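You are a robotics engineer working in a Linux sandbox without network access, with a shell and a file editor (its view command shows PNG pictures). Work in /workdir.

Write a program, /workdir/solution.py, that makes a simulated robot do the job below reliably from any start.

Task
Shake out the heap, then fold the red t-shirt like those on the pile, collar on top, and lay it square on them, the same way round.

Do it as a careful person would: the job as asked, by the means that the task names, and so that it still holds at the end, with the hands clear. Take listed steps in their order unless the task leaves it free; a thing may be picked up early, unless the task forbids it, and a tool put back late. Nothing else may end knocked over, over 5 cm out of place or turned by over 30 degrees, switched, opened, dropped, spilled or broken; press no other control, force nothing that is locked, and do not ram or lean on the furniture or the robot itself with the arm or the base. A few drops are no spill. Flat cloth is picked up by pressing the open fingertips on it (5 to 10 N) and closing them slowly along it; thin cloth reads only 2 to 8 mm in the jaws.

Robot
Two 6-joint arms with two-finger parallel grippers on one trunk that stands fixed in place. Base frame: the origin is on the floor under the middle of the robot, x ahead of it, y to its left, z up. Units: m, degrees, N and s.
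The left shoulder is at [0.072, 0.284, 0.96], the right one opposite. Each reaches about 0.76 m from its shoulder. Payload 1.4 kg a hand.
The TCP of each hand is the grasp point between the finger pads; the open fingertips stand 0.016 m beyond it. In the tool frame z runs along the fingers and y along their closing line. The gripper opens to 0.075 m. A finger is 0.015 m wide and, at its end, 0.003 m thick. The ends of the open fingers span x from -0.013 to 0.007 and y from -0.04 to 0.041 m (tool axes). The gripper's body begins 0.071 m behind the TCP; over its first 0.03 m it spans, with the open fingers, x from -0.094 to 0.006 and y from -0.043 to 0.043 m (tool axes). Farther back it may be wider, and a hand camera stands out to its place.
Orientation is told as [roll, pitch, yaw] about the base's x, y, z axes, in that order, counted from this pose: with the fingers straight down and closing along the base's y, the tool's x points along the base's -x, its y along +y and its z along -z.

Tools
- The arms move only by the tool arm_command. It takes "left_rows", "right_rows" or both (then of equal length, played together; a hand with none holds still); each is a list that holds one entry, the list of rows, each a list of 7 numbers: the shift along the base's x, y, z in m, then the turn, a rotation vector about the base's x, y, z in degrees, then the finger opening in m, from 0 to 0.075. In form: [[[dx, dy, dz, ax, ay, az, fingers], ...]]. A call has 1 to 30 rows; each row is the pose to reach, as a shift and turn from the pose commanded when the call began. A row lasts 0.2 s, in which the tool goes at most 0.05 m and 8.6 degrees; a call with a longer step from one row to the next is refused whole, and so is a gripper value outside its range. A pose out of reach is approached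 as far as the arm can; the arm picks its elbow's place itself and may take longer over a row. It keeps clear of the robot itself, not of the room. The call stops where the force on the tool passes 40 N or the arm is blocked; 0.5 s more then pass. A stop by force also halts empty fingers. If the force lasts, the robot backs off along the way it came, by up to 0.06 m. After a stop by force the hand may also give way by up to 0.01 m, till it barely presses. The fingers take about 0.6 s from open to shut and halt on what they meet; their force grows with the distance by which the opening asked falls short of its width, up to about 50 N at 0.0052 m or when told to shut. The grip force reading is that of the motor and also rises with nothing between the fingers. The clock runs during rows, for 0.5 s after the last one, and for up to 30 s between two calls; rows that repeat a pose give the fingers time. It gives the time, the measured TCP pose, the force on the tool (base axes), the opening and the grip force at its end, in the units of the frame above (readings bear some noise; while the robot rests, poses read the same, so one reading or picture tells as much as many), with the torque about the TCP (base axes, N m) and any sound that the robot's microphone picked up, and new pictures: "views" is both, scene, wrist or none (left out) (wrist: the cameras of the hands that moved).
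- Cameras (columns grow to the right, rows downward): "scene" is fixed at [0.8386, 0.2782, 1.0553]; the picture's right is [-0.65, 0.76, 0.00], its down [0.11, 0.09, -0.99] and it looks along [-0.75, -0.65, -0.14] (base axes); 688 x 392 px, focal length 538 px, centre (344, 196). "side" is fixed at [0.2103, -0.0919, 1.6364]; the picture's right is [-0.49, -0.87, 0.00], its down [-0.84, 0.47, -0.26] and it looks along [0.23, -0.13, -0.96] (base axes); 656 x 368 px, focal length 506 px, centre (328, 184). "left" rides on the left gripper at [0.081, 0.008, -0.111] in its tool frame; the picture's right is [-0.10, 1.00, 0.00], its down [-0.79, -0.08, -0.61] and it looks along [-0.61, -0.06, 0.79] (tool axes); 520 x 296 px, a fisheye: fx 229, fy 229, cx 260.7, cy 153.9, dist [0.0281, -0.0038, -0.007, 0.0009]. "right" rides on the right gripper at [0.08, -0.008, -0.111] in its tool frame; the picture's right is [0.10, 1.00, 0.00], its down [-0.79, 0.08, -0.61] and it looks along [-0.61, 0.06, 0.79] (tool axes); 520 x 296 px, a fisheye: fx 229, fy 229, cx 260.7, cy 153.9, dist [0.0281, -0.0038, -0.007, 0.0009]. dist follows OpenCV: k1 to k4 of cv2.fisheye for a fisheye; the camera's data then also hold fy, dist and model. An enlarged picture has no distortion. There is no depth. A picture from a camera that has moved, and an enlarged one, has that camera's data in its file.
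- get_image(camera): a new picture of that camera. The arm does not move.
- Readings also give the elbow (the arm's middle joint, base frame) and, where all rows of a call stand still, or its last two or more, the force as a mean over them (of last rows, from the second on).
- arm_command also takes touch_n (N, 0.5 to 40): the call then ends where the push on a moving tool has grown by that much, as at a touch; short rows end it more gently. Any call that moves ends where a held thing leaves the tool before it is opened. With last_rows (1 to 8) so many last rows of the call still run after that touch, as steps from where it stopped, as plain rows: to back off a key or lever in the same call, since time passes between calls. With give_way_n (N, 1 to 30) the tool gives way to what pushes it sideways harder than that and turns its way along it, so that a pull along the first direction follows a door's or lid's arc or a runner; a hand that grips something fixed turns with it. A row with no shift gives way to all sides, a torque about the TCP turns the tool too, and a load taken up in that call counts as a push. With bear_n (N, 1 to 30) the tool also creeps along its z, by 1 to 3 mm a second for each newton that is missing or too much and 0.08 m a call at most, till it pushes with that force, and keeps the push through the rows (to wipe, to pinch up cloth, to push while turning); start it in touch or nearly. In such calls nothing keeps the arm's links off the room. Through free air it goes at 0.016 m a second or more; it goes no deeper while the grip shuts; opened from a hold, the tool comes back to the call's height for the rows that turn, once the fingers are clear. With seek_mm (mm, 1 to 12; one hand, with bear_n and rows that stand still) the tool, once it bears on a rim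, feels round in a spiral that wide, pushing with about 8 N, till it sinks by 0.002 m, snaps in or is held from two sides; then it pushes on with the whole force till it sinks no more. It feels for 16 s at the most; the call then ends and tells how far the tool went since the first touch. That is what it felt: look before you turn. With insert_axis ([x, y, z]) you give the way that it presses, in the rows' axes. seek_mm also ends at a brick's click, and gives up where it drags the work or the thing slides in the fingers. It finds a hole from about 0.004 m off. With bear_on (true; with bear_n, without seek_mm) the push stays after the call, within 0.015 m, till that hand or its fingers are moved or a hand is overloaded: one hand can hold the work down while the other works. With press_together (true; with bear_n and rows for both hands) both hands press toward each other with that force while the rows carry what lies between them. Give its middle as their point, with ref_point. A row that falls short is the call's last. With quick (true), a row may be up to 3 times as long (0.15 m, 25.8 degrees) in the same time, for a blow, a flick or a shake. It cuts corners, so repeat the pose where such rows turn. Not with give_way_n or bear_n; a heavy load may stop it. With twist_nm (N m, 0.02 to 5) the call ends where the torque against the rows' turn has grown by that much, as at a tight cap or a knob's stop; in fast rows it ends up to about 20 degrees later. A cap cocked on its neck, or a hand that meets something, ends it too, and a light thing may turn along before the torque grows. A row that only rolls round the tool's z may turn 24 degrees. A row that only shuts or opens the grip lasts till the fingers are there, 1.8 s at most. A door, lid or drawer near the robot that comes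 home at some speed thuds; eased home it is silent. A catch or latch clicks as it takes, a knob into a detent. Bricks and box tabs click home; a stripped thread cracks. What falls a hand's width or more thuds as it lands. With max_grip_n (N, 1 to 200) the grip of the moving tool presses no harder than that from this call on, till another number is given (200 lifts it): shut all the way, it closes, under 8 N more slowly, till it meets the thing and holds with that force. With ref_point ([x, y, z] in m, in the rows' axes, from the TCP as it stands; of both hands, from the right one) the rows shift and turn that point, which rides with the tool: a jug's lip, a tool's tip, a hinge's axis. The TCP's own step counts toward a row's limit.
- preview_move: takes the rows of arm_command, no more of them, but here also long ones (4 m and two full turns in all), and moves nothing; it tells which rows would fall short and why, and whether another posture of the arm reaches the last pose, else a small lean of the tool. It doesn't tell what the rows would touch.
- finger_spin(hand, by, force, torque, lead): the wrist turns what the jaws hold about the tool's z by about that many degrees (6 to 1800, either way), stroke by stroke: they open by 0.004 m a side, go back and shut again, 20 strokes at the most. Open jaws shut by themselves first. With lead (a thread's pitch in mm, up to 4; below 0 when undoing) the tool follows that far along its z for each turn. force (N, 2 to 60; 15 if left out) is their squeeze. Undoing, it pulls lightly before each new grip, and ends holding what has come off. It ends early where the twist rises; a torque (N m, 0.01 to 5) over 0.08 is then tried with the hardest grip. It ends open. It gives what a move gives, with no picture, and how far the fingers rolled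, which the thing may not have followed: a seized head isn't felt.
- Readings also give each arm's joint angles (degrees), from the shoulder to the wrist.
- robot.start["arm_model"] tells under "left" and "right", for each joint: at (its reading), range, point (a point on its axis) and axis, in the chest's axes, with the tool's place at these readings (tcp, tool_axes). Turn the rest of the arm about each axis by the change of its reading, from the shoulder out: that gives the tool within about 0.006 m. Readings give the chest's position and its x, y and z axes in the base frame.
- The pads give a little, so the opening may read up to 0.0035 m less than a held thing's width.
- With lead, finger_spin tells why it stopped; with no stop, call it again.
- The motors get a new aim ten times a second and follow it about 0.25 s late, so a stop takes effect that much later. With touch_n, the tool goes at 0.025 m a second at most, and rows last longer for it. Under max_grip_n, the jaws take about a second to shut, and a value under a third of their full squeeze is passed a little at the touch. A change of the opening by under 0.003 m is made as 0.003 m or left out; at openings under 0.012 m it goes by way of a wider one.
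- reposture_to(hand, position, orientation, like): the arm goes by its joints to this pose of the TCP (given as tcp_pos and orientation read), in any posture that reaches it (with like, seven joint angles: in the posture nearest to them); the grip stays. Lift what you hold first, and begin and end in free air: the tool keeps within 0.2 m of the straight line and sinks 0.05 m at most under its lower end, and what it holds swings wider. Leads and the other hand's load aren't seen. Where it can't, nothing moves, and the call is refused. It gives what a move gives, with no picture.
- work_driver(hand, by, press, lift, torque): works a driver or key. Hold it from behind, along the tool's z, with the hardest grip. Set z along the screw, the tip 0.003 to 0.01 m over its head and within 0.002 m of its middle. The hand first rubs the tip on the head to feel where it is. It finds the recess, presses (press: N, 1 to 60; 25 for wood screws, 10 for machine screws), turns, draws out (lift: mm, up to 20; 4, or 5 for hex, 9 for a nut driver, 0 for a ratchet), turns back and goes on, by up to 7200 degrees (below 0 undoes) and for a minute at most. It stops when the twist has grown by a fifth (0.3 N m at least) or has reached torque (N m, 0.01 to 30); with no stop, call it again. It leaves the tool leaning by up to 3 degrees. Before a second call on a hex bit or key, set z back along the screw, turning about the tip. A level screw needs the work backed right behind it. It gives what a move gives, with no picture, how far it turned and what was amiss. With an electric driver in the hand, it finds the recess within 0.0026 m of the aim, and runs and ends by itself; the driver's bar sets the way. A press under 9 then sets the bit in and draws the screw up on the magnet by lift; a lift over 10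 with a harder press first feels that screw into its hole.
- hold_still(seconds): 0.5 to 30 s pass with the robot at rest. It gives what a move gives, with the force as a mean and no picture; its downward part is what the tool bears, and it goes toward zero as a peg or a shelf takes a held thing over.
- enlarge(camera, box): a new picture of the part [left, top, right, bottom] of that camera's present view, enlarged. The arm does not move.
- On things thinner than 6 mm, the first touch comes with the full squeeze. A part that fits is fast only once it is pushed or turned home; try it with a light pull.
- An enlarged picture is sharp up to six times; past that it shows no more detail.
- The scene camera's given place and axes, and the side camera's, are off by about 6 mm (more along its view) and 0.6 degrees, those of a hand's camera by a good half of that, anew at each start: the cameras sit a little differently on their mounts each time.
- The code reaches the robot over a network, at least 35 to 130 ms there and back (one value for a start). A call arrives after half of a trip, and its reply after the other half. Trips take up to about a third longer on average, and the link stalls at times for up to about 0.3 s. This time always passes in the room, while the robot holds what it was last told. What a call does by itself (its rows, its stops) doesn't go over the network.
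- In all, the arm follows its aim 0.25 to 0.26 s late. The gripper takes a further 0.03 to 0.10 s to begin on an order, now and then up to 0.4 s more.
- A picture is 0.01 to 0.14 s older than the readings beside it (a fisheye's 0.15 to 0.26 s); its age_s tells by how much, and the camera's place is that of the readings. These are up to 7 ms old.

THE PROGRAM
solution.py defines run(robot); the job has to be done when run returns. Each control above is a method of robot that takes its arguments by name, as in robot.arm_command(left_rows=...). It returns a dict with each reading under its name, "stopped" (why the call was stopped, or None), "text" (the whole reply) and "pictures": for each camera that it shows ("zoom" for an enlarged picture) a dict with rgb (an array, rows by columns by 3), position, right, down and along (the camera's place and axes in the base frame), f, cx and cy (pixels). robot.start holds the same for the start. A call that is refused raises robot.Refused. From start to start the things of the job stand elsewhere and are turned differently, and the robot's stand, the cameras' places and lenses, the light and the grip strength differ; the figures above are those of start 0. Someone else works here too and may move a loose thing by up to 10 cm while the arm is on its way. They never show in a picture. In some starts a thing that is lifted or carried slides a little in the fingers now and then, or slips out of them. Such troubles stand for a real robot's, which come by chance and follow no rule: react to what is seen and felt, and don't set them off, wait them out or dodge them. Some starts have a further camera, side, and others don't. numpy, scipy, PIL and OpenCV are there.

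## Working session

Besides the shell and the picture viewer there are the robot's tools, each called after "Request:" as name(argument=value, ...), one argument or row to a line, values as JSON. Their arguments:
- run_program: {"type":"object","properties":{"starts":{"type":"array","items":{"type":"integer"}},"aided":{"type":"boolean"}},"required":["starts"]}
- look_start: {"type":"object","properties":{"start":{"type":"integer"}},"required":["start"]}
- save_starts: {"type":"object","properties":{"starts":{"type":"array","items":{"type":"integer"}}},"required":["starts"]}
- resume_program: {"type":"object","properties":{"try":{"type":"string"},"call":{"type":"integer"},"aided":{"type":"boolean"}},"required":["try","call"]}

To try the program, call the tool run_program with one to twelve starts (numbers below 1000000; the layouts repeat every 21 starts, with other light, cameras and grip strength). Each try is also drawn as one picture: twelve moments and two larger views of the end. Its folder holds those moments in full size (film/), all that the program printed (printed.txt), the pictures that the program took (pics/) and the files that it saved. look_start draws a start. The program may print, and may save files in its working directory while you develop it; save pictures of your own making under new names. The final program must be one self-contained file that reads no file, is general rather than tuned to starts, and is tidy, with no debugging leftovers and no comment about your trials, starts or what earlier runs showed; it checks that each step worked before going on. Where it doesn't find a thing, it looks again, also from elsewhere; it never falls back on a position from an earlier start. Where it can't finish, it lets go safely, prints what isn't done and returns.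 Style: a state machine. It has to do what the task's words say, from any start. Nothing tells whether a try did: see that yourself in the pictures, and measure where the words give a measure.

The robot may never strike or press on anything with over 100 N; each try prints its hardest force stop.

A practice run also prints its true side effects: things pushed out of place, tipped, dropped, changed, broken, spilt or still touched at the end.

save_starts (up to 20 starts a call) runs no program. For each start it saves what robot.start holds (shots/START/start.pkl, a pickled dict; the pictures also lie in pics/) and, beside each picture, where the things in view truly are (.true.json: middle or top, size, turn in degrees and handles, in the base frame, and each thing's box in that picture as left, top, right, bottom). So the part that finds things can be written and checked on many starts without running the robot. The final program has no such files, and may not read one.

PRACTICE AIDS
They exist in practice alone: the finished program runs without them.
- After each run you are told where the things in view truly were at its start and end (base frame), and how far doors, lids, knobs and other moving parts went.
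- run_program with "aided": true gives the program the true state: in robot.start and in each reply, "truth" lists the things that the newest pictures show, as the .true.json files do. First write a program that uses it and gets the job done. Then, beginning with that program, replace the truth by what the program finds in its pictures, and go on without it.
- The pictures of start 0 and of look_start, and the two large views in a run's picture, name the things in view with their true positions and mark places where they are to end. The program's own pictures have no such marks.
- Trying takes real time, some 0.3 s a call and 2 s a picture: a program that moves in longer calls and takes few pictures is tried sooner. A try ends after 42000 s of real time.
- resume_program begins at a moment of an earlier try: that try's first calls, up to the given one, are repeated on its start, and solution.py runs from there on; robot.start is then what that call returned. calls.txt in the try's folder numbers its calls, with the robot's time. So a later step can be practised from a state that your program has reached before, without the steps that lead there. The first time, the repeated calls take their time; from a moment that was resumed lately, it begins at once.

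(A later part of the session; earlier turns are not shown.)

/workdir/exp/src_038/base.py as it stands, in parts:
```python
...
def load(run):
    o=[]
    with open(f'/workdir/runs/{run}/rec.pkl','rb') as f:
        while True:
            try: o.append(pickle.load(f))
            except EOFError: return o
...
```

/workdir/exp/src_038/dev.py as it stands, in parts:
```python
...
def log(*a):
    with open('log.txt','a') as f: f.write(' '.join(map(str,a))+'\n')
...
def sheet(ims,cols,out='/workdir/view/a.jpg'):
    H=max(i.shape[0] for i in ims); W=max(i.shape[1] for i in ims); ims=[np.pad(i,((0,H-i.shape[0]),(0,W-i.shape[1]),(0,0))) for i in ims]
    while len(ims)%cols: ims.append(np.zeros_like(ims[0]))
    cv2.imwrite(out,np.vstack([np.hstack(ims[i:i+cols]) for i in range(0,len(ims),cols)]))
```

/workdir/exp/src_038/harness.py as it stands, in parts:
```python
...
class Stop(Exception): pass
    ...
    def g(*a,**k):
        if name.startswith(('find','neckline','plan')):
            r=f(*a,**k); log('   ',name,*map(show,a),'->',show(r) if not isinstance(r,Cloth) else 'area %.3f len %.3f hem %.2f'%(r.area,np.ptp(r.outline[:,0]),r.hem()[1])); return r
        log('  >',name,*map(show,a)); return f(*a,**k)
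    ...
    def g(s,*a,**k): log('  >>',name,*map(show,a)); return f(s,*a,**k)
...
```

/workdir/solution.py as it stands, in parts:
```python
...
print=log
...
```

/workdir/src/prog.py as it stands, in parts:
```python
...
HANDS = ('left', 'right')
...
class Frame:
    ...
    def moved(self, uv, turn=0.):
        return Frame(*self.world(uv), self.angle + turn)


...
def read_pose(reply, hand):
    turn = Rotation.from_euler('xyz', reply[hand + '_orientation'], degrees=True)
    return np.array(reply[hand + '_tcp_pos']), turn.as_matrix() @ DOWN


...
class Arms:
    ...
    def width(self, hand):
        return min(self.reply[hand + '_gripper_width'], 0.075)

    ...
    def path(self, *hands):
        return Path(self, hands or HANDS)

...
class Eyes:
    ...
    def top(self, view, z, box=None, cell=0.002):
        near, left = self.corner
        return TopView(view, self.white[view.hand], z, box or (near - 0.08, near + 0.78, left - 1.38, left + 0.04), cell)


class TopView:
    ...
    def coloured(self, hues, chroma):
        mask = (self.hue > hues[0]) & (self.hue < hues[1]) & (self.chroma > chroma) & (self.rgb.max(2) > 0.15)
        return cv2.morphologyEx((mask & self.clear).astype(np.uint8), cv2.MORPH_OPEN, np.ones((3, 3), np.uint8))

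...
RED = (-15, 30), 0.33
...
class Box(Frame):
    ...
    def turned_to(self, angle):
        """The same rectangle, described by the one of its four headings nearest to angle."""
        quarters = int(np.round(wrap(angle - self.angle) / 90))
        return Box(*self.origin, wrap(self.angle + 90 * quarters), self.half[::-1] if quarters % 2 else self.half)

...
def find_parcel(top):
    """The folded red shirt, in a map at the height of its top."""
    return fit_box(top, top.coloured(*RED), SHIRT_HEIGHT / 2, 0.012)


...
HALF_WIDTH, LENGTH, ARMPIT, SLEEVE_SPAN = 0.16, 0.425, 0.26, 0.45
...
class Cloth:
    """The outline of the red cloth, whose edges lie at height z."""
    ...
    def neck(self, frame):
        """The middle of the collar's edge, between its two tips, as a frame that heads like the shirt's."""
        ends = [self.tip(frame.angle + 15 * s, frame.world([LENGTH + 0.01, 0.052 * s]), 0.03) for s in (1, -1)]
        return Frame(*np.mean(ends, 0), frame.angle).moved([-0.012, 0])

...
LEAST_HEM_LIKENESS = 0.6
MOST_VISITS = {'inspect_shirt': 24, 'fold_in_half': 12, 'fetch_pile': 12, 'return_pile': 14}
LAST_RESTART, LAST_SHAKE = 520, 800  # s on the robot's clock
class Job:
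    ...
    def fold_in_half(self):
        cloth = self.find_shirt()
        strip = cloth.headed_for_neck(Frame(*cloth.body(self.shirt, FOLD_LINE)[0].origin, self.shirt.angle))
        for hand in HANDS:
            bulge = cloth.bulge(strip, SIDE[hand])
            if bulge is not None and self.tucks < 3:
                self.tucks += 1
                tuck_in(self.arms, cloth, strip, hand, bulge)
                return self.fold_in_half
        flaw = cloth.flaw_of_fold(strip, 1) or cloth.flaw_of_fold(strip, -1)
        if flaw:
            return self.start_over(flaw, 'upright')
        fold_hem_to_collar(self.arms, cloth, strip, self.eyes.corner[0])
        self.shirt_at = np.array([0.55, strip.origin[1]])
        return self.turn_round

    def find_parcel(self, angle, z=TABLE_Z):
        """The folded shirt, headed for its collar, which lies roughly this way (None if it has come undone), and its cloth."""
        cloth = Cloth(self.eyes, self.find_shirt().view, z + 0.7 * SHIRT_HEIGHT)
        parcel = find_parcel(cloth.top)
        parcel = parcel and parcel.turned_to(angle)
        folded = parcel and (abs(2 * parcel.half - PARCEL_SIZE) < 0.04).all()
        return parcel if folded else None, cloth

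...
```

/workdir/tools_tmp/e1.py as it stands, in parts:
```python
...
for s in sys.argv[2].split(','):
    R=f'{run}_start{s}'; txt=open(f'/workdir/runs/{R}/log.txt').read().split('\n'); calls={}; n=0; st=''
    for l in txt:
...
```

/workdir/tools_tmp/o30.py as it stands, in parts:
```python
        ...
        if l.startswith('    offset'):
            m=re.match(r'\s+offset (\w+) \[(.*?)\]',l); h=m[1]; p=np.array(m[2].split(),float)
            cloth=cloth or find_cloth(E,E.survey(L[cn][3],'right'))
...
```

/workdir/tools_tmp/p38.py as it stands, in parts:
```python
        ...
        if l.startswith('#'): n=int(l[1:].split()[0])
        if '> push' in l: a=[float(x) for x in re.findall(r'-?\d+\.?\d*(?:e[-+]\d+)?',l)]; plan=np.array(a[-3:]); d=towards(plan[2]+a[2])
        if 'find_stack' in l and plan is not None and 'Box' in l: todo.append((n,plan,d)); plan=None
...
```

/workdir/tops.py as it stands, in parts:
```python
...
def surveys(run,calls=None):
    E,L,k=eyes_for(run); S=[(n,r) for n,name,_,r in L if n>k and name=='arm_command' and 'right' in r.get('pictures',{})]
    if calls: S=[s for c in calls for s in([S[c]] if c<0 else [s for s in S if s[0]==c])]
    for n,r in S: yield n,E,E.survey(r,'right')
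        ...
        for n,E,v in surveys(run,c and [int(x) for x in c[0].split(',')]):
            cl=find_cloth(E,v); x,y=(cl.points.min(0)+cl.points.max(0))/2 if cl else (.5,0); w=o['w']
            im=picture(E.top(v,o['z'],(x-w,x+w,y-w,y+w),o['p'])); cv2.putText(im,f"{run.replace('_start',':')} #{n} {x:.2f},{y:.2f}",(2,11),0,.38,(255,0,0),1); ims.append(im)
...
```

View /workdir/view/a.jpg

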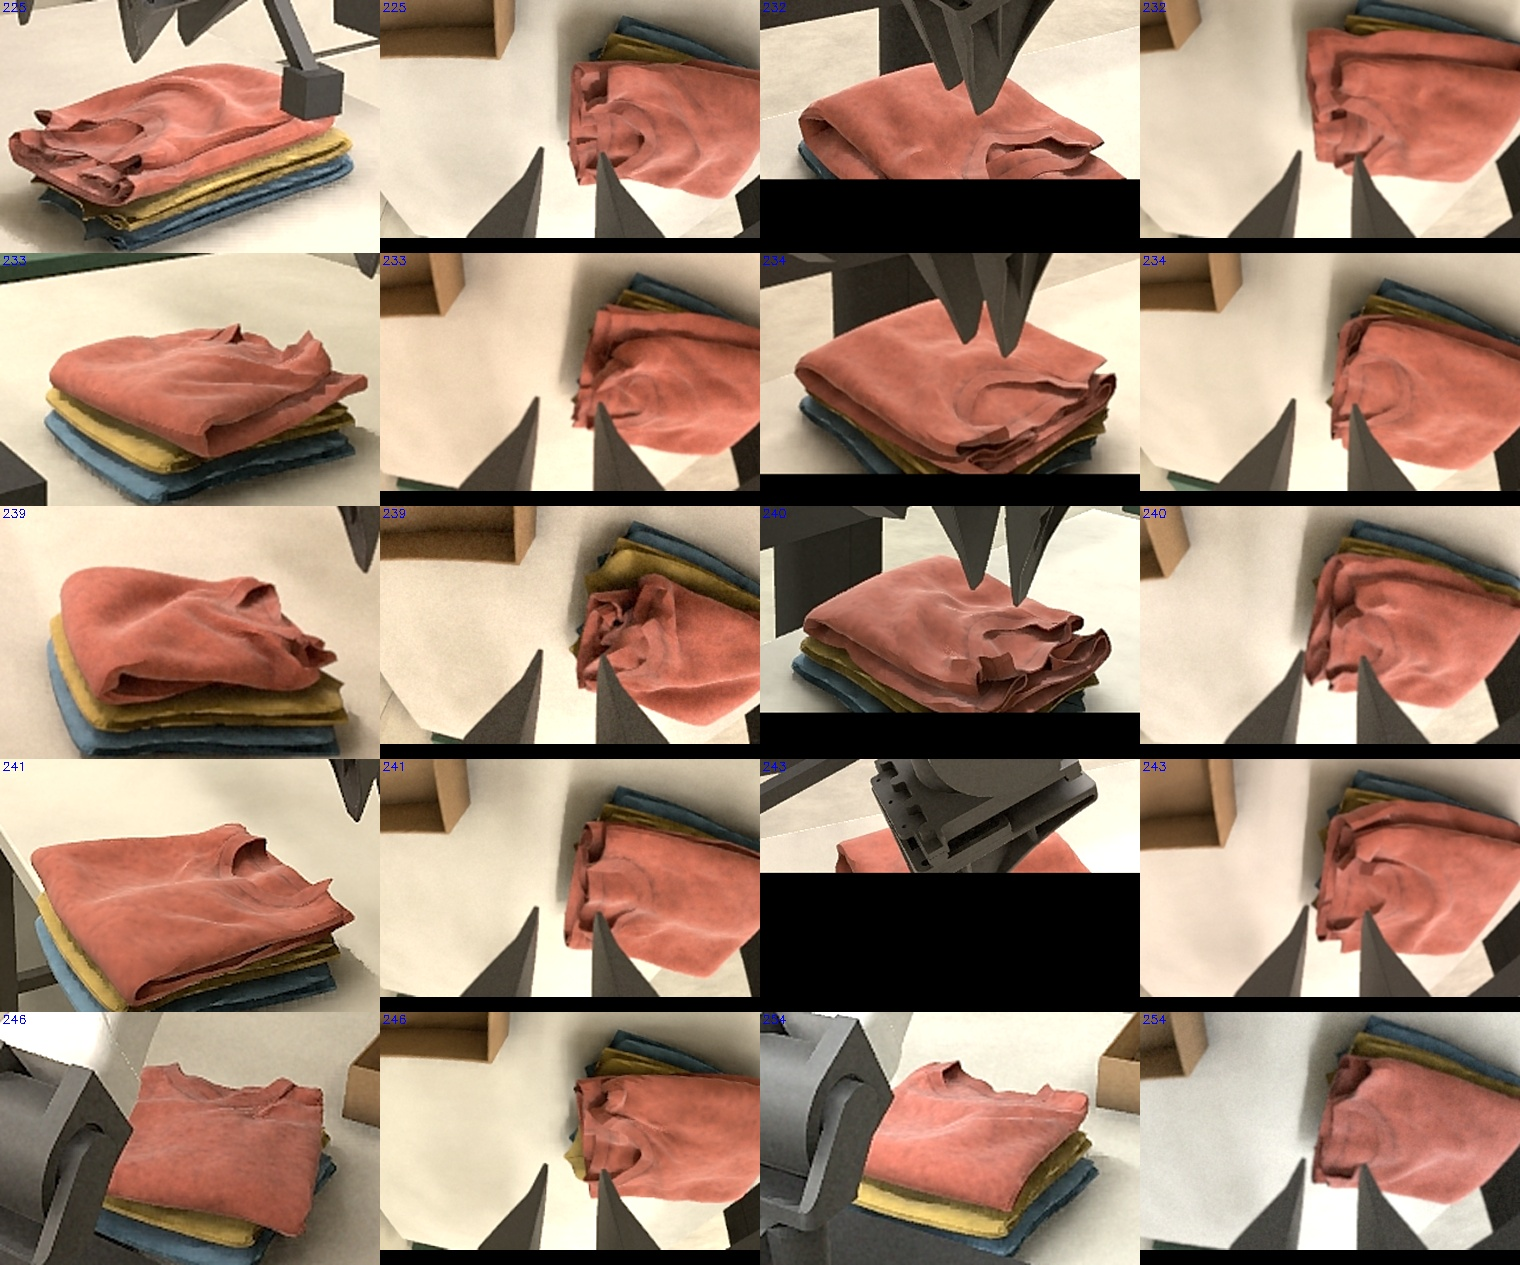

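```bash
cd /workdir && cat > /tmp/h44.py <<'EOF'
"""h44.py RUN N,N cols: half fold result"""
import sys,cv2,numpy as np,re
sys.path.insert(0,'/workdir')
from tops import *
num=lambda l:[float(x) for x in re.findall(r'-?\d+\.?\d*(?:e[-+]\d+)?',l)]
run=sys.argv[1]; ims=[]
for s in sys.argv[2].split(','):
    R=f'{run}_start{s}'; L=load(R); n=0; st=''; offs={}
    for l in open(f'/workdir/runs/{R}/log.txt'):
        if l.startswith('#'): n=int(l[1:].split()[0])
        if l.startswith('=='): st=l.split()[1]; first=n
        if '> fold_hem_to_collar' in l: a=num(l)
        m=re.match(r'\s+offset (\w+)',l)
        if m and st=='fold_in_half': offs[m[1]]=num(l)[3:5]; hover=n
        if 'find_cloth' in l and st=='turn_round': break
    (_,E,v),=surveys(R,[n]); c=Cloth(E,v,.754); P=find_parcel(c.top).turned_to(0); neck=c.neck(P.moved([P.half[0]-LENGTH,0])).origin
    r=L[hover+1][3]; r2=L[hover+2][3]
    print(s,'hem %.3f edge %.3f'%(a[0],a[3]),'neck',neck,'fold %.3f P %.3f'%(P.origin[0]-P.half[0],2*P.half[0]),'off',[round(1000*offs[h][0]) for h in HANDS],'press dx',[round(1000*(r[h+'_tcp_pos'][0]-a[0])) for h in HANDS],'w',[round(1000*r2[h+'_gripper_width'],1) for h in HANDS])
    x,y=P.origin; t=E.top(v,.754,(x-.125,x+.135,y-.115,y+.115),.0009); g=np.log(t.rgb.mean(2)); g=g-cv2.GaussianBlur(np.where(t.coloured(*RED)>0,g,np.median(g[t.coloured(*RED)>0])).astype(np.float32),(0,0),25); im=cv2.cvtColor(np.clip(140+500*g,0,255).astype(np.uint8)[::-1,::-1],cv2.COLOR_GRAY2BGR)
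    cv2.putText(im,s,(2,11),0,.4,(255,0,0),1); ims.append(im)
sheet(ims,int(sys.argv[3]))
EOF
python3 /tmp/h44.py 038 224,245,239,225,232,233,234,240,241,243,246,254 6
```

```text
224 hem 0.305 edge 0.190 neck [ 0.638 -0.007] fold 0.424 P 0.218 off [-2, 7] press dx [19, 28] w [4.4, 4.7]
245 hem 0.295 edge 0.194 neck [ 0.631 -0.003] fold 0.418 P 0.216 off [-6, 4] press dx [16, 26] w [4.0, 5.9]
239 hem 0.294 edge 0.198 neck [ 0.634 -0.001] fold 0.433 P 0.204 off [4, 2] press dx [26, 16] w [2.8, 3.8]
225 hem 0.292 edge 0.198 neck [0.627 0.016] fold 0.434 P 0.199 off [1, 0] press dx [21, 27] w [4.0, 5.0]
232 hem 0.299 edge 0.245 neck [ 0.62  -0.004] fold 0.428 P 0.198 off [4, 2] press dx [21, 32] w [4.9, 4.2]
233 hem 0.297 edge 0.246 neck [0.623 0.032] fold 0.426 P 0.202 off [-5, 2] press dx [8, 30] w [3.0, 6.0]
234 hem 0.291 edge 0.248 neck [0.626 0.013] fold 0.426 P 0.203 off [4, 4] press dx [19, 23] w [5.0, 4.0]
240 hem 0.292 edge 0.248 neck [0.617 0.03 ] fold 0.422 P 0.200 off [0, -2] press dx [9, 27] w [5.3, 5.5]
241 hem 0.375 edge 0.352 neck [0.62  0.023] fold 0.422 P 0.204 off [-4, 0] press dx [11, 23] w [5.4, 4.2]
243 hem 0.307 edge 0.200 neck [0.621 0.039] fold 0.426 P 0.198 off [-4, -7] press dx [10, 20] w [3.0, 5.3]
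246 hem 0.287 edge 0.203 neck [0.625 0.014] fold 0.431 P 0.198 off [-2, -5] press dx [23, 17] w [5.3, 4.4]
254 hem 0.297 edge 0.244 neck [0.626 0.013] fold 0.430 P 0.201 off [0, -2] press dx [22, 20] w [6.1, 6.1]
```

View /workdir/view/a.jpg

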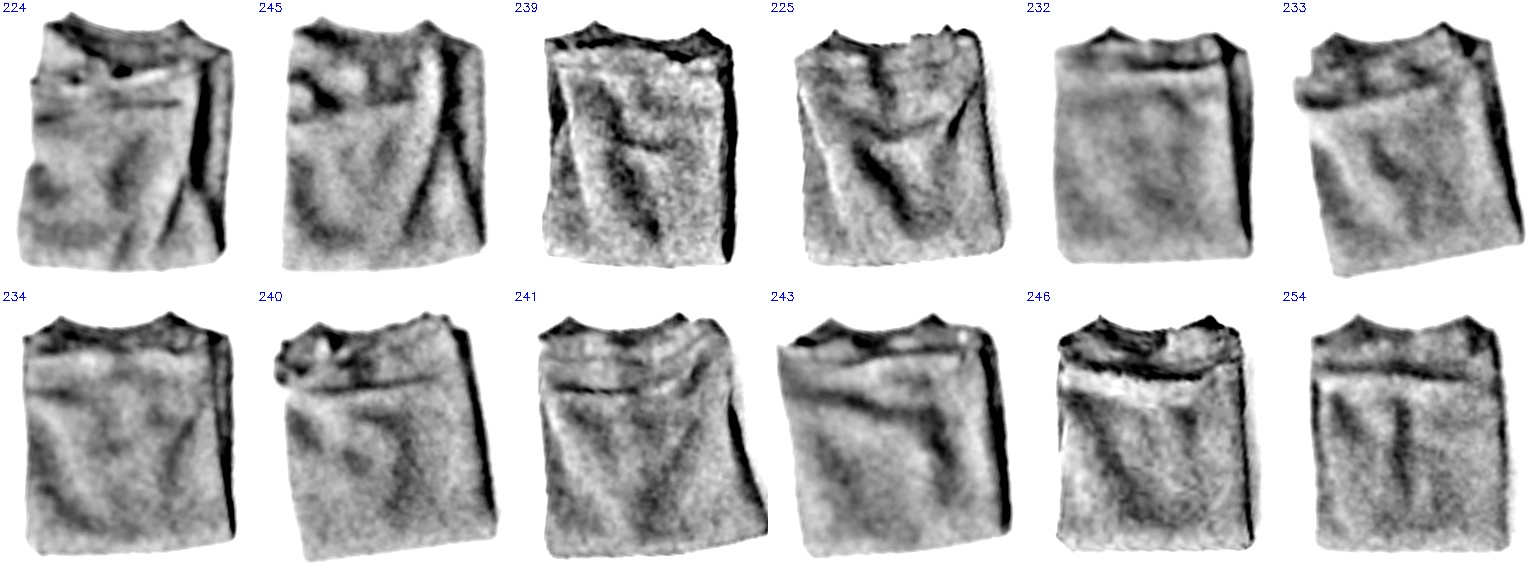

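```bash
cd /workdir; ls; wc -l src/*.py; ls /tmp/*.py 2>/dev/null | wc -l; ls tools_tmp | wc -l; nproc
```

```text
build.py
build_dev.py
calib_an.py
coll.py
ed.py
exp
fake.py
hand_masks.pkl
layouts.py
loc
log.txt
mont.py
pics
replay.py
res.py
runs
seq.py
shots
show.py
smoke.py
solution.py
src
st.py
start0
tools_tmp
top.py
tops.py
view
vs2.py
vsearch.py
   194 src/base.py
    42 src/dev.py
    91 src/e_common.py
    85 src/harness.py
   185 src/p1_geom.py
   141 src/p2_arms.py
   270 src/p3_cam.py
   114 src/p4_things.py
   200 src/p5_shirt.py
   341 src/p6_moves.py
   192 src/p7_slide.py
   402 src/p8_job.py
  1845 src/prog.py
    42 src/x33.py
  4144 total
113
101
2
```

```bash
cd /workdir; cat src/p8_job.py
```

```text
# ----------------------------------------------------------------- the job

MIDDLE, RIGHT, FAR_RIGHT = np.array([(0.48, 0.), (0.5, -0.33), (0.52, -0.72)])
WORK_AREA = Box(0.55, 0., 0, [0.35, 0.24])
CLEAR_NECKLINE, FAINT_NECKLINE = 6.8, 4.
LEAST_HEM_LIKENESS = 0.6
MOST_VISITS = {'inspect_shirt': 24, 'fold_in_half': 12, 'fetch_pile': 12, 'return_pile': 14}
LAST_RESTART, LAST_SHAKE = 520, 800  # s on the robot's clock


class Job:
    """A state machine: each state looks, checks what was done before, takes one step and returns the next state."""

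    def __init__(self, robot):
        self.eyes = Eyes(robot)
        self.arms = Arms(robot, self.eyes.joint_errors)
        self.visits, self.troubles = Counter(), 0
        self.tray = self.tray_home = self.pile = self.pile_home = None
        self.shirt_at, self.shirt, self.parcel = RIGHT, None, None
        self.laid, self.hem_shakes, self.sleeve_shakes, self.turns, self.tucks = None, 0, 0, 0, 0
        self.pile_away, self.stacked, self.given_up = False, False, False
        self.not_done = []

    def run(self):
        state = self.find_table
        while state:
            self.visits[state.__name__] += 1
            if self.visits[state.__name__] > MOST_VISITS.get(state.__name__, 6):
                state = self.give_up(state)
                continue
            try:
                state, self.troubles = state(), 0
            except Trouble as trouble:
                print(f'{state.__name__}: {trouble}')
                self.troubles += 1
                self.free_hands()
        print('Not done: ' + '; '.join(self.not_done) if self.not_done else 'The shirt lies folded on the pile.')

    def give_up(self, state):
        """Note what is left undone and go on to what can still be put back."""
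        if state == self.finish:
            return None
        if state == self.return_tray:
            self.not_done.append('the tray is not back in its place')
            return self.finish
        if state == self.return_pile:
            self.not_done.append('the pile is not back in its place')
        else:
            self.not_done.append(f'the shirt is not folded on the pile ({state.__name__} failed)')
        self.given_up = True
        if self.pile_away and state != self.return_pile:
            return self.return_pile
        return self.return_tray if self.tray_home else self.finish

    def free_hands(self):
        """Put down whatever the hands still hold, and raise them."""
        arms = self.arms
        for _ in range(3):
            try:
                path = arms.path()
                carrying = [h for h in HANDS if arms.holds(h) and arms.aim[h][0][2] > TABLE_Z + 0.2]
                if len(carrying) == 1:
                    idle = other(carrying[0])
                    path.fingers(0.04, [idle]).to({idle: ASIDE[idle]}, by_joints=True)
                for x, z, lean in ((0.55, 1.15, 75), (0.56, 0.9, 45), (self.hem_x + 0.1, 0.78, 10)) if carrying else ():
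                    y, half_span = 0.05 * self.pile_away, 0.125 * (len(carrying) - 1)
                    path.to({h: leaning(h, [x, y + SIDE[h] * half_span, z], 0, lean) for h in carrying})
                low = [h for h in HANDS if path.at[h][0][2] < TABLE_Z + 0.2]
                draw_back(let_go(path), low).by(0.04 * UP, low).run(max_grip_n=200)
                return arms.get_in_step()
            except Trouble as trouble:
                print(f'freeing the hands: {trouble}')

    # ---- looking

    @property
    def hem_x(self):
        """How far from the robot to lay the hem."""
        return np.clip(self.eyes.corner[0] + 0.015, 0.295, 0.39)

    def look(self, point):
        goals = {'right': viewpoint(point)}
        if np.linalg.norm(self.arms.aim['left'][0] - ASIDE['left'][0]) > 0.05:
            goals['left'] = ASIDE['left']
        path = self.arms.path(*goals).to(goals, by_joints=True, opening=0.).wait(2)
        return self.eyes.survey(path.run(views='wrist'), 'right')

    def find(self, name, finder, point):
        """Look for a thing where it should be, then all along the table; returns it and the view."""
        for place in (point, point + [0, 0.12], point - [0, 0.12], MIDDLE, RIGHT, FAR_RIGHT):
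            view = self.look(place)
            thing = finder(self.eyes, view)
            if thing:
                return thing, view
        raise Trouble(f'the {name} is not to be seen')

    def find_shirt(self):
        cloth = self.find('shirt', find_cloth, self.shirt_at)[0]
        if cloth.top.in_sight(cloth.outline).mean() < 0.95 and np.linalg.norm(cloth.middle - self.shirt_at) > 0.04:
            cloth = self.find('shirt', find_cloth, cloth.middle)[0]
        self.shirt_at = cloth.middle
        return cloth

    # ---- making room

    def find_table(self):
        arms, eyes = self.arms, self.eyes
        if not eyes.calibrate(arms.reply):
            swing = 12 * self.visits['find_table']
            goals = {'left': forward('left', [swing - 30, 2, 44, 81, 60, 112]), 'right': viewpoint(MIDDLE - [0, swing / 500])}
            if not eyes.calibrate(arms.path().to(goals, by_joints=True, opening=0.).wait(2).run(views='wrist')):
                raise Trouble("the table's corner is not to be seen")
        near, left = eyes.corner
        goals = {'left': leaning('left', [near + 0.07, left - 0.08, 0.83], 0, -16), 'right': viewpoint(MIDDLE)}
        eyes.calibrate(arms.path().to(goals, by_joints=True, opening=0.).wait(2).run(views='wrist'))
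        return self.park_tray

    def park_tray(self):
        """Slide the tray out of the only place that both hands reach."""
        self.tray = self.find('tray', find_tray, self.tray.origin if self.tray else MIDDLE)[0].lengthwise(45)
        if WORK_AREA.gap(self.tray.place, self.tray.half) > 0:
            return self.inspect_shirt
        self.tray_home = self.tray_home or self.tray
        self.tray = slide_tray(self.arms, self.tray, Frame(min(self.eyes.corner[0] + 0.54, 0.79), -0.39, 0))
        return self.park_tray

    # ---- spreading the shirt out

    def inspect_shirt(self):
        """Judge how the shirt lies, and take the step that brings it nearer to lying flat on its face.

        Hanging by its hem lets the shoulders fall out, and hanging by its sleeves lets the hem fall out.
        """
        cloth = self.find_shirt()
        corners, likeness = cloth.hem()
        if likeness > LEAST_HEM_LIKENESS and self.laid in ('away', 'upright'):
            left, right = corners
            self.shirt, half = cloth.body(Frame(*(left + right) / 2, heading(left - right) - 90), HALF_WIDTH)
            length, aside = self.shirt.local(cloth.neck(self.shirt).origin)
            wide = half > HALF_WIDTH - 0.009 and not any(cloth.flaw_of_side(self.shirt, side) for side in (1, -1))
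            straight = length > LENGTH - 0.04 and abs(aside) < 0.03 and abs(self.shirt.angle) < 9 and abs(self.shirt.origin[1]) < 0.04
            if wide and straight and self.shirt.origin[0] > self.hem_x + 0.05:
                return self.draw_nearer(cloth, corners)
            if wide and straight and self.face_up(cloth):
                return self.turn_over(cloth)
            if self.hem_shakes < 1 + wide and not (wide and straight and length > LENGTH - 0.023):
                return self.shake_by_hem(cloth, corners)
            sleeves = min(cloth.extent(self.shirt, side, ARMPIT - 0.03, LENGTH) for side in (1, -1))
            if wide and straight and (sleeves > HALF_WIDTH + 0.018 or self.sleeve_shakes >= 2):
                return self.fold_left
        if self.arms.reply['t'] > LAST_SHAKE:
            return self.give_up(self.inspect_shirt)
        if self.laid and self.sleeve_shakes < 4:
            askew = self.laid == 'askew' or self.laid == 'away' and likeness < LEAST_HEM_LIKENESS
            self.sleeve_shakes += 1
            return self.shake_by_ends(cloth, cloth.sleeve_tips_askew(self.sleeve_shakes - 1) if askew else cloth.sleeve_tips())
        self.sleeve_shakes = 0
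        return self.shake_by_ends(cloth)

    def face_up(self, cloth):
        """Whether the front of the collar shows; with each turn of the shirt it has to show more clearly."""
        return neckline(self.eyes, cloth.view, cloth.neck(self.shirt), CLOTH_Z)[0] > CLEAR_NECKLINE + 0.7 * min(self.turns, 3)

    def grips(self, cloth, tips, inset, yaws, free):
        """Poses just inside these tips, the farther in the more often it has gone wrong, and clear of the trunk."""
        def pose(hand, tip, yaw):
            x, y = tip + (inset + 0.005 * min(self.troubles, 4)) * cloth.inward(tip)
            x = max(x, self.eyes.corner[0] + 0.012, BASE[hand][0] + 0.275 * abs(y - BASE[hand][1]))
            return fingertips_at(hand, (x, y, PINCH_Z), yaw, free)

        return {h: pose(h, tip, yaw) for h, tip, yaw in zip(HANDS, tips, yaws)}

    def take(self, cloth, poses, opening):
        path = self.arms.path().fingers(opening)
        path.to({h: (p + [0, SIDE[h] * 0.04, 0.12], R) for h, (p, R) in poses.items()}, by_joints=True)
        pinch(path, cloth, poses, opening, lift=0.03)
        self.shirt_at, self.laid = MIDDLE, None
        return Spread(self.arms)

    def take_hem(self, cloth, corners):
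        return self.take(cloth, self.grips(cloth, corners, 0.014, (0, 0), 25), 0.04)

    def shake_by_ends(self, cloth, *wished):
        """Take the shirt by the wished pair of tips, or else by tips that lie far apart, and shake it out."""
        inset, opening = (0.014, 0.035) if self.laid else (0.008, 0.03)
        pairs = cloth.far_ends()
        for tips in (*wished, *pairs[:max(3, len(pairs) // 10)]):
            try:
                poses = self.grips(cloth, tips, inset, [heading(tip - BASE[h][:2]) for h, tip in zip(HANDS, tips)], 30)
            except Trouble:
                continue
            if min(arms_gap(poses), arms_gap(raised(poses, 0.05))) < self.arms.least_gap:
                continue
            held = self.take(cloth, poses, opening)
            held.lift()
            held.stretch(0.28)
            held.shake()
            held.stretch(0.28)
            held.lay_away(self.hem_x)
            self.hem_shakes, self.laid = 0, 'askew' if held.half_span > 0.255 else 'away'
            return self.inspect_shirt
        return self.move_to_middle(cloth)

    def move_to_middle(self, cloth, lifted=False):
        """With one hand, lay the shirt where both reach it; from the pile it is lifted clear first."""
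        hand = 'left' if self.shirt_at[1] > 0 else 'right'
        tip = cloth.tip(heading(np.array([self.hem_x, 0]) - self.shirt_at))
        point = tip + (0.033 if lifted else 0.012) * cloth.inward(tip)
        point = at_height(point, PINCH_Z + PILE_HEIGHT * (lifted and outside(self.pile.corners(), point[None])[0] < 0.01))
        path = self.arms.path().to({other(hand): ASIDE[other(hand)]}, by_joints=True)
        pinch(path, cloth, {hand: fingertips_at(hand, point, heading(point - BASE[hand]), 60)}, lift=0.03)
        goal = np.array([self.hem_x + 0.12, -SIDE[hand] * (0.12 if lifted else 0.06)])
        for place in (self.shirt_at, goal) if lifted else ():
            path.to({hand: leaning(hand, at_height(place, 1.2), heading(place - BASE[hand][:2]), 45)})
        path.to({hand: leaning(hand, at_height(goal, 0.83 if lifted else 0.79), SIDE[hand] * -40)}, step=0.035)
        draw_back(let_go(path, [hand]), [hand]).run()
        self.shirt_at, self.laid = MIDDLE, None
        return self.inspect_shirt

    def shake_by_hem(self, cloth, corners):
        held = self.take_hem(cloth, corners)
        self.hem_shakes += 1
        held.lift()
        held.stretch(HALF_WIDTH - 0.01)
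        if self.hem_shakes > 1:
            held.shake()
        held.fling(self.hem_x)
        self.laid = 'upright'
        return self.inspect_shirt

    def draw_nearer(self, cloth, corners):
        self.take_hem(cloth, corners).draw_to(self.hem_x)
        self.laid = 'upright'
        return self.inspect_shirt

    def turn_over(self, cloth):
        Side(self.arms, cloth, self.shirt, 'left').turn_over(self.hem_x)
        self.laid, self.hem_shakes, self.sleeve_shakes, self.turns = 'turned', 0, 0, self.turns + 1
        return self.inspect_shirt

    # ---- folding

    def start_over(self, flaw, laid=None):
        print(f'starting over: {flaw}')
        self.laid, self.hem_shakes, self.tucks, self.stacked = laid, 0, 0, False
        return self.return_pile if self.pile_away else self.inspect_shirt

    def fold_left(self):
        return self.fold('left', self.fold_right)

    def fold_right(self):
        return self.fold('right', self.fold_in_half)

    def fold(self, hand, then):
        cloth, side = self.find_shirt(), SIDE[hand]
        shirt = self.shirt = cloth.follow(self.shirt, side)
        flaw = cloth.flaw_of_side(shirt, side)
        if flaw:
            return self.start_over(flaw, 'upright')
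        Side(self.arms, cloth, shirt, hand).fold()
        return then

    def fold_in_half(self):
        cloth = self.find_shirt()
        strip = cloth.headed_for_neck(Frame(*cloth.body(self.shirt, FOLD_LINE)[0].origin, self.shirt.angle))
        for hand in HANDS:
            bulge = cloth.bulge(strip, SIDE[hand])
            if bulge is not None and self.tucks < 3:
                self.tucks += 1
                tuck_in(self.arms, cloth, strip, hand, bulge)
                return self.fold_in_half
        flaw = cloth.flaw_of_fold(strip, 1) or cloth.flaw_of_fold(strip, -1)
        if flaw:
            return self.start_over(flaw, 'upright')
        fold_hem_to_collar(self.arms, cloth, strip, self.eyes.corner[0])
        self.shirt_at = np.array([0.55, strip.origin[1]])
        return self.turn_round

    def find_parcel(self, angle, z=TABLE_Z):
        """The folded shirt, headed for its collar, which lies roughly this way (None if it has come undone), and its cloth."""
        cloth = Cloth(self.eyes, self.find_shirt().view, z + 0.7 * SHIRT_HEIGHT)
        parcel = find_parcel(cloth.top)
        parcel = parcel and parcel.turned_to(angle)
        folded = parcel and (abs(2 * parcel.half - PARCEL_SIZE) < 0.04).all()
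        return parcel if folded else None, cloth

    def turn_round(self):
        """Turn the folded shirt so that, flipped onto the pile, it has its collar where the pile's are."""
        parcel, cloth = self.find_parcel(0)
        if not parcel:
            return self.start_over('the folded shirt is not square')
        swing_round(self.arms, cloth, parcel, max(0.275, self.eyes.corner[0] - 0.03))
        self.shirt_at = MIDDLE
        return self.check_turn

    def check_turn(self):
        self.parcel = self.find_parcel(180)[0]
        if not self.parcel or abs(wrap(self.parcel.angle - 180)) > 25:
            return self.start_over('the folded shirt did not turn as a whole')
        return self.fetch_pile

    # ---- stacking

    def slide_pile(self, goal, tolerance, holds_for, move, obstacles):
        """Slide the pile one arc further; returns False once it is at the goal, or can't come nearer."""
        def room(places):
            gaps = [box.gap(places, self.pile.half) for box in obstacles if box]
            return np.min(gaps + [places[..., 0] - self.eyes.corner[0] - 0.02], axis=0)

        def allowed(places):
            return room(places) > min(room(self.pile.place) - 0.005, 0.03)

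        plan = plan_slide(self.pile, goal, np.array(tolerance), holds_for, allowed)
        if plan:
            self.pile_away = True
            move(self.arms, plan[0], self.pile.place, plan[1])
            self.pile = Box(*plan[1], self.pile.half)
        return bool(plan)

    def fetch_pile(self):
        pile, view = self.find('pile', find_pile, self.pile.origin if self.pile else FAR_RIGHT)
        if not self.pile_away:
            pile = pile.lengthwise(0)
            ends = [neckline(self.eyes, view, pile.moved([sign * pile.half[0], 0], 90 - 90 * sign), PILE_TOP)[0] for sign in (1, -1)]
            self.pile = self.pile_home = pile.turned_to(pile.angle + (180 if ends[1] > max(2 * ends[0], CLEAR_NECKLINE + 1) else 0))
        self.pile = Box(*pile.lengthwise(self.pile.angle).place, self.pile_home.half)
        beside = self.parcel.corners()[:, 1].min() - self.pile.half[1] - 0.04
        goal = np.array([max(0.415, self.eyes.corner[0] + 0.075), min(beside, -0.215), 0])
        if self.slide_pile(goal, (0.025, 0.02, 8), tow_holds, tow, [self.tray, self.parcel]):
            return self.fetch_pile
        if np.linalg.norm(self.pile.origin - goal[:2]) > 0.06:
            raise Trouble('the pile cannot be brought within reach of both hands')
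        return self.stack

    def stack(self):
        parcel, cloth = self.find_parcel(self.parcel.angle)
        if not parcel:
            return self.start_over('the folded shirt has come undone')
        lay_on_pile(self.arms, cloth, parcel, self.pile, checked=self.troubles < 2)
        self.shirt_at = self.pile.origin
        return self.check_stack

    def check_stack(self):
        parcel, cloth = self.find_parcel(self.pile.angle, PILE_TOP)
        clearness, aside = neckline(self.eyes, cloth.view, self.pile.moved([self.pile.half[0] + 0.005, 0]), cloth.top.z, 0.06)
        square = parcel and abs(self.pile.local(parcel.corners()) - self.pile.local(self.pile.corners())).max() < 0.035
        if not square or clearness < FAINT_NECKLINE or abs(aside) > 0.033:
            if self.arms.reply['t'] < LAST_RESTART:
                return self.take_off
            self.not_done.append('the shirt is not folded neatly with its collar in the middle')
        self.stacked = True
        return self.return_pile

    def take_off(self):
        """Take a badly laid shirt off the pile again."""
        cloth = self.find_shirt()
        if outside(self.pile.corners(), cloth.outline).min() > 0.01 and outside(self.pile.corners(), cloth.middle[None]) > 0:
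            return self.start_over('the shirt did not lie square on the pile')
        self.move_to_middle(Cloth(self.eyes, cloth.view, PILE_TOP), lifted=True)
        return self.take_off

    # ---- tidying up

    def return_pile(self):
        pile = self.find('pile', find_stack if self.stacked else find_pile, self.pile.origin)[0]
        self.pile = Box(*pile.turned_to(self.pile.angle).place, self.pile_home.half)
        if self.slide_pile(self.pile_home.place, (0.014, 0.014, 7), push_holds, push, [self.tray]):
            return self.return_pile
        if np.linalg.norm(self.pile.origin - self.pile_home.origin) > 0.05:
            self.not_done.append('the pile cannot be pushed back to its place')
        self.pile_away = False
        return self.return_tray if self.stacked or self.given_up else self.inspect_shirt

    def return_tray(self):
        """Slide the tray back; where it has stayed a little short, aim that much beyond its place."""
        home = self.tray_home
        if not home:
            return self.finish
        self.tray = self.find('tray', find_tray, self.tray.origin)[0].lengthwise(45)
        short = home.origin - self.tray.origin
        if np.linalg.norm(short) < 0.024 + 0.003 * self.visits['return_tray'] and abs(self.tray.angle - home.angle) < 14:
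            return self.finish
        beyond = Frame(*home.origin + 0.7 * short, home.angle)
        nearly_home = np.linalg.norm(short) < 0.06 and tray_grip(self.tray, beyond)
        self.tray = slide_tray(self.arms, self.tray, beyond if nearly_home else home)
        return self.return_tray

    def finish(self):
        """With both hands well clear, see that the shirt has stayed on the pile."""
        if not self.stacked:
            self.arms.path().to(ASIDE, by_joints=True, opening=0.04).run()
            return None
        stack = self.find('pile', find_stack, self.pile.origin)[0].turned_to(self.pile.angle)
        if (stack.half - self.pile.half).max() > 0.022:
            self.not_done.append('the shirt does not lie square on the pile')
        return None


def run(robot):
    Job(robot).run()
```

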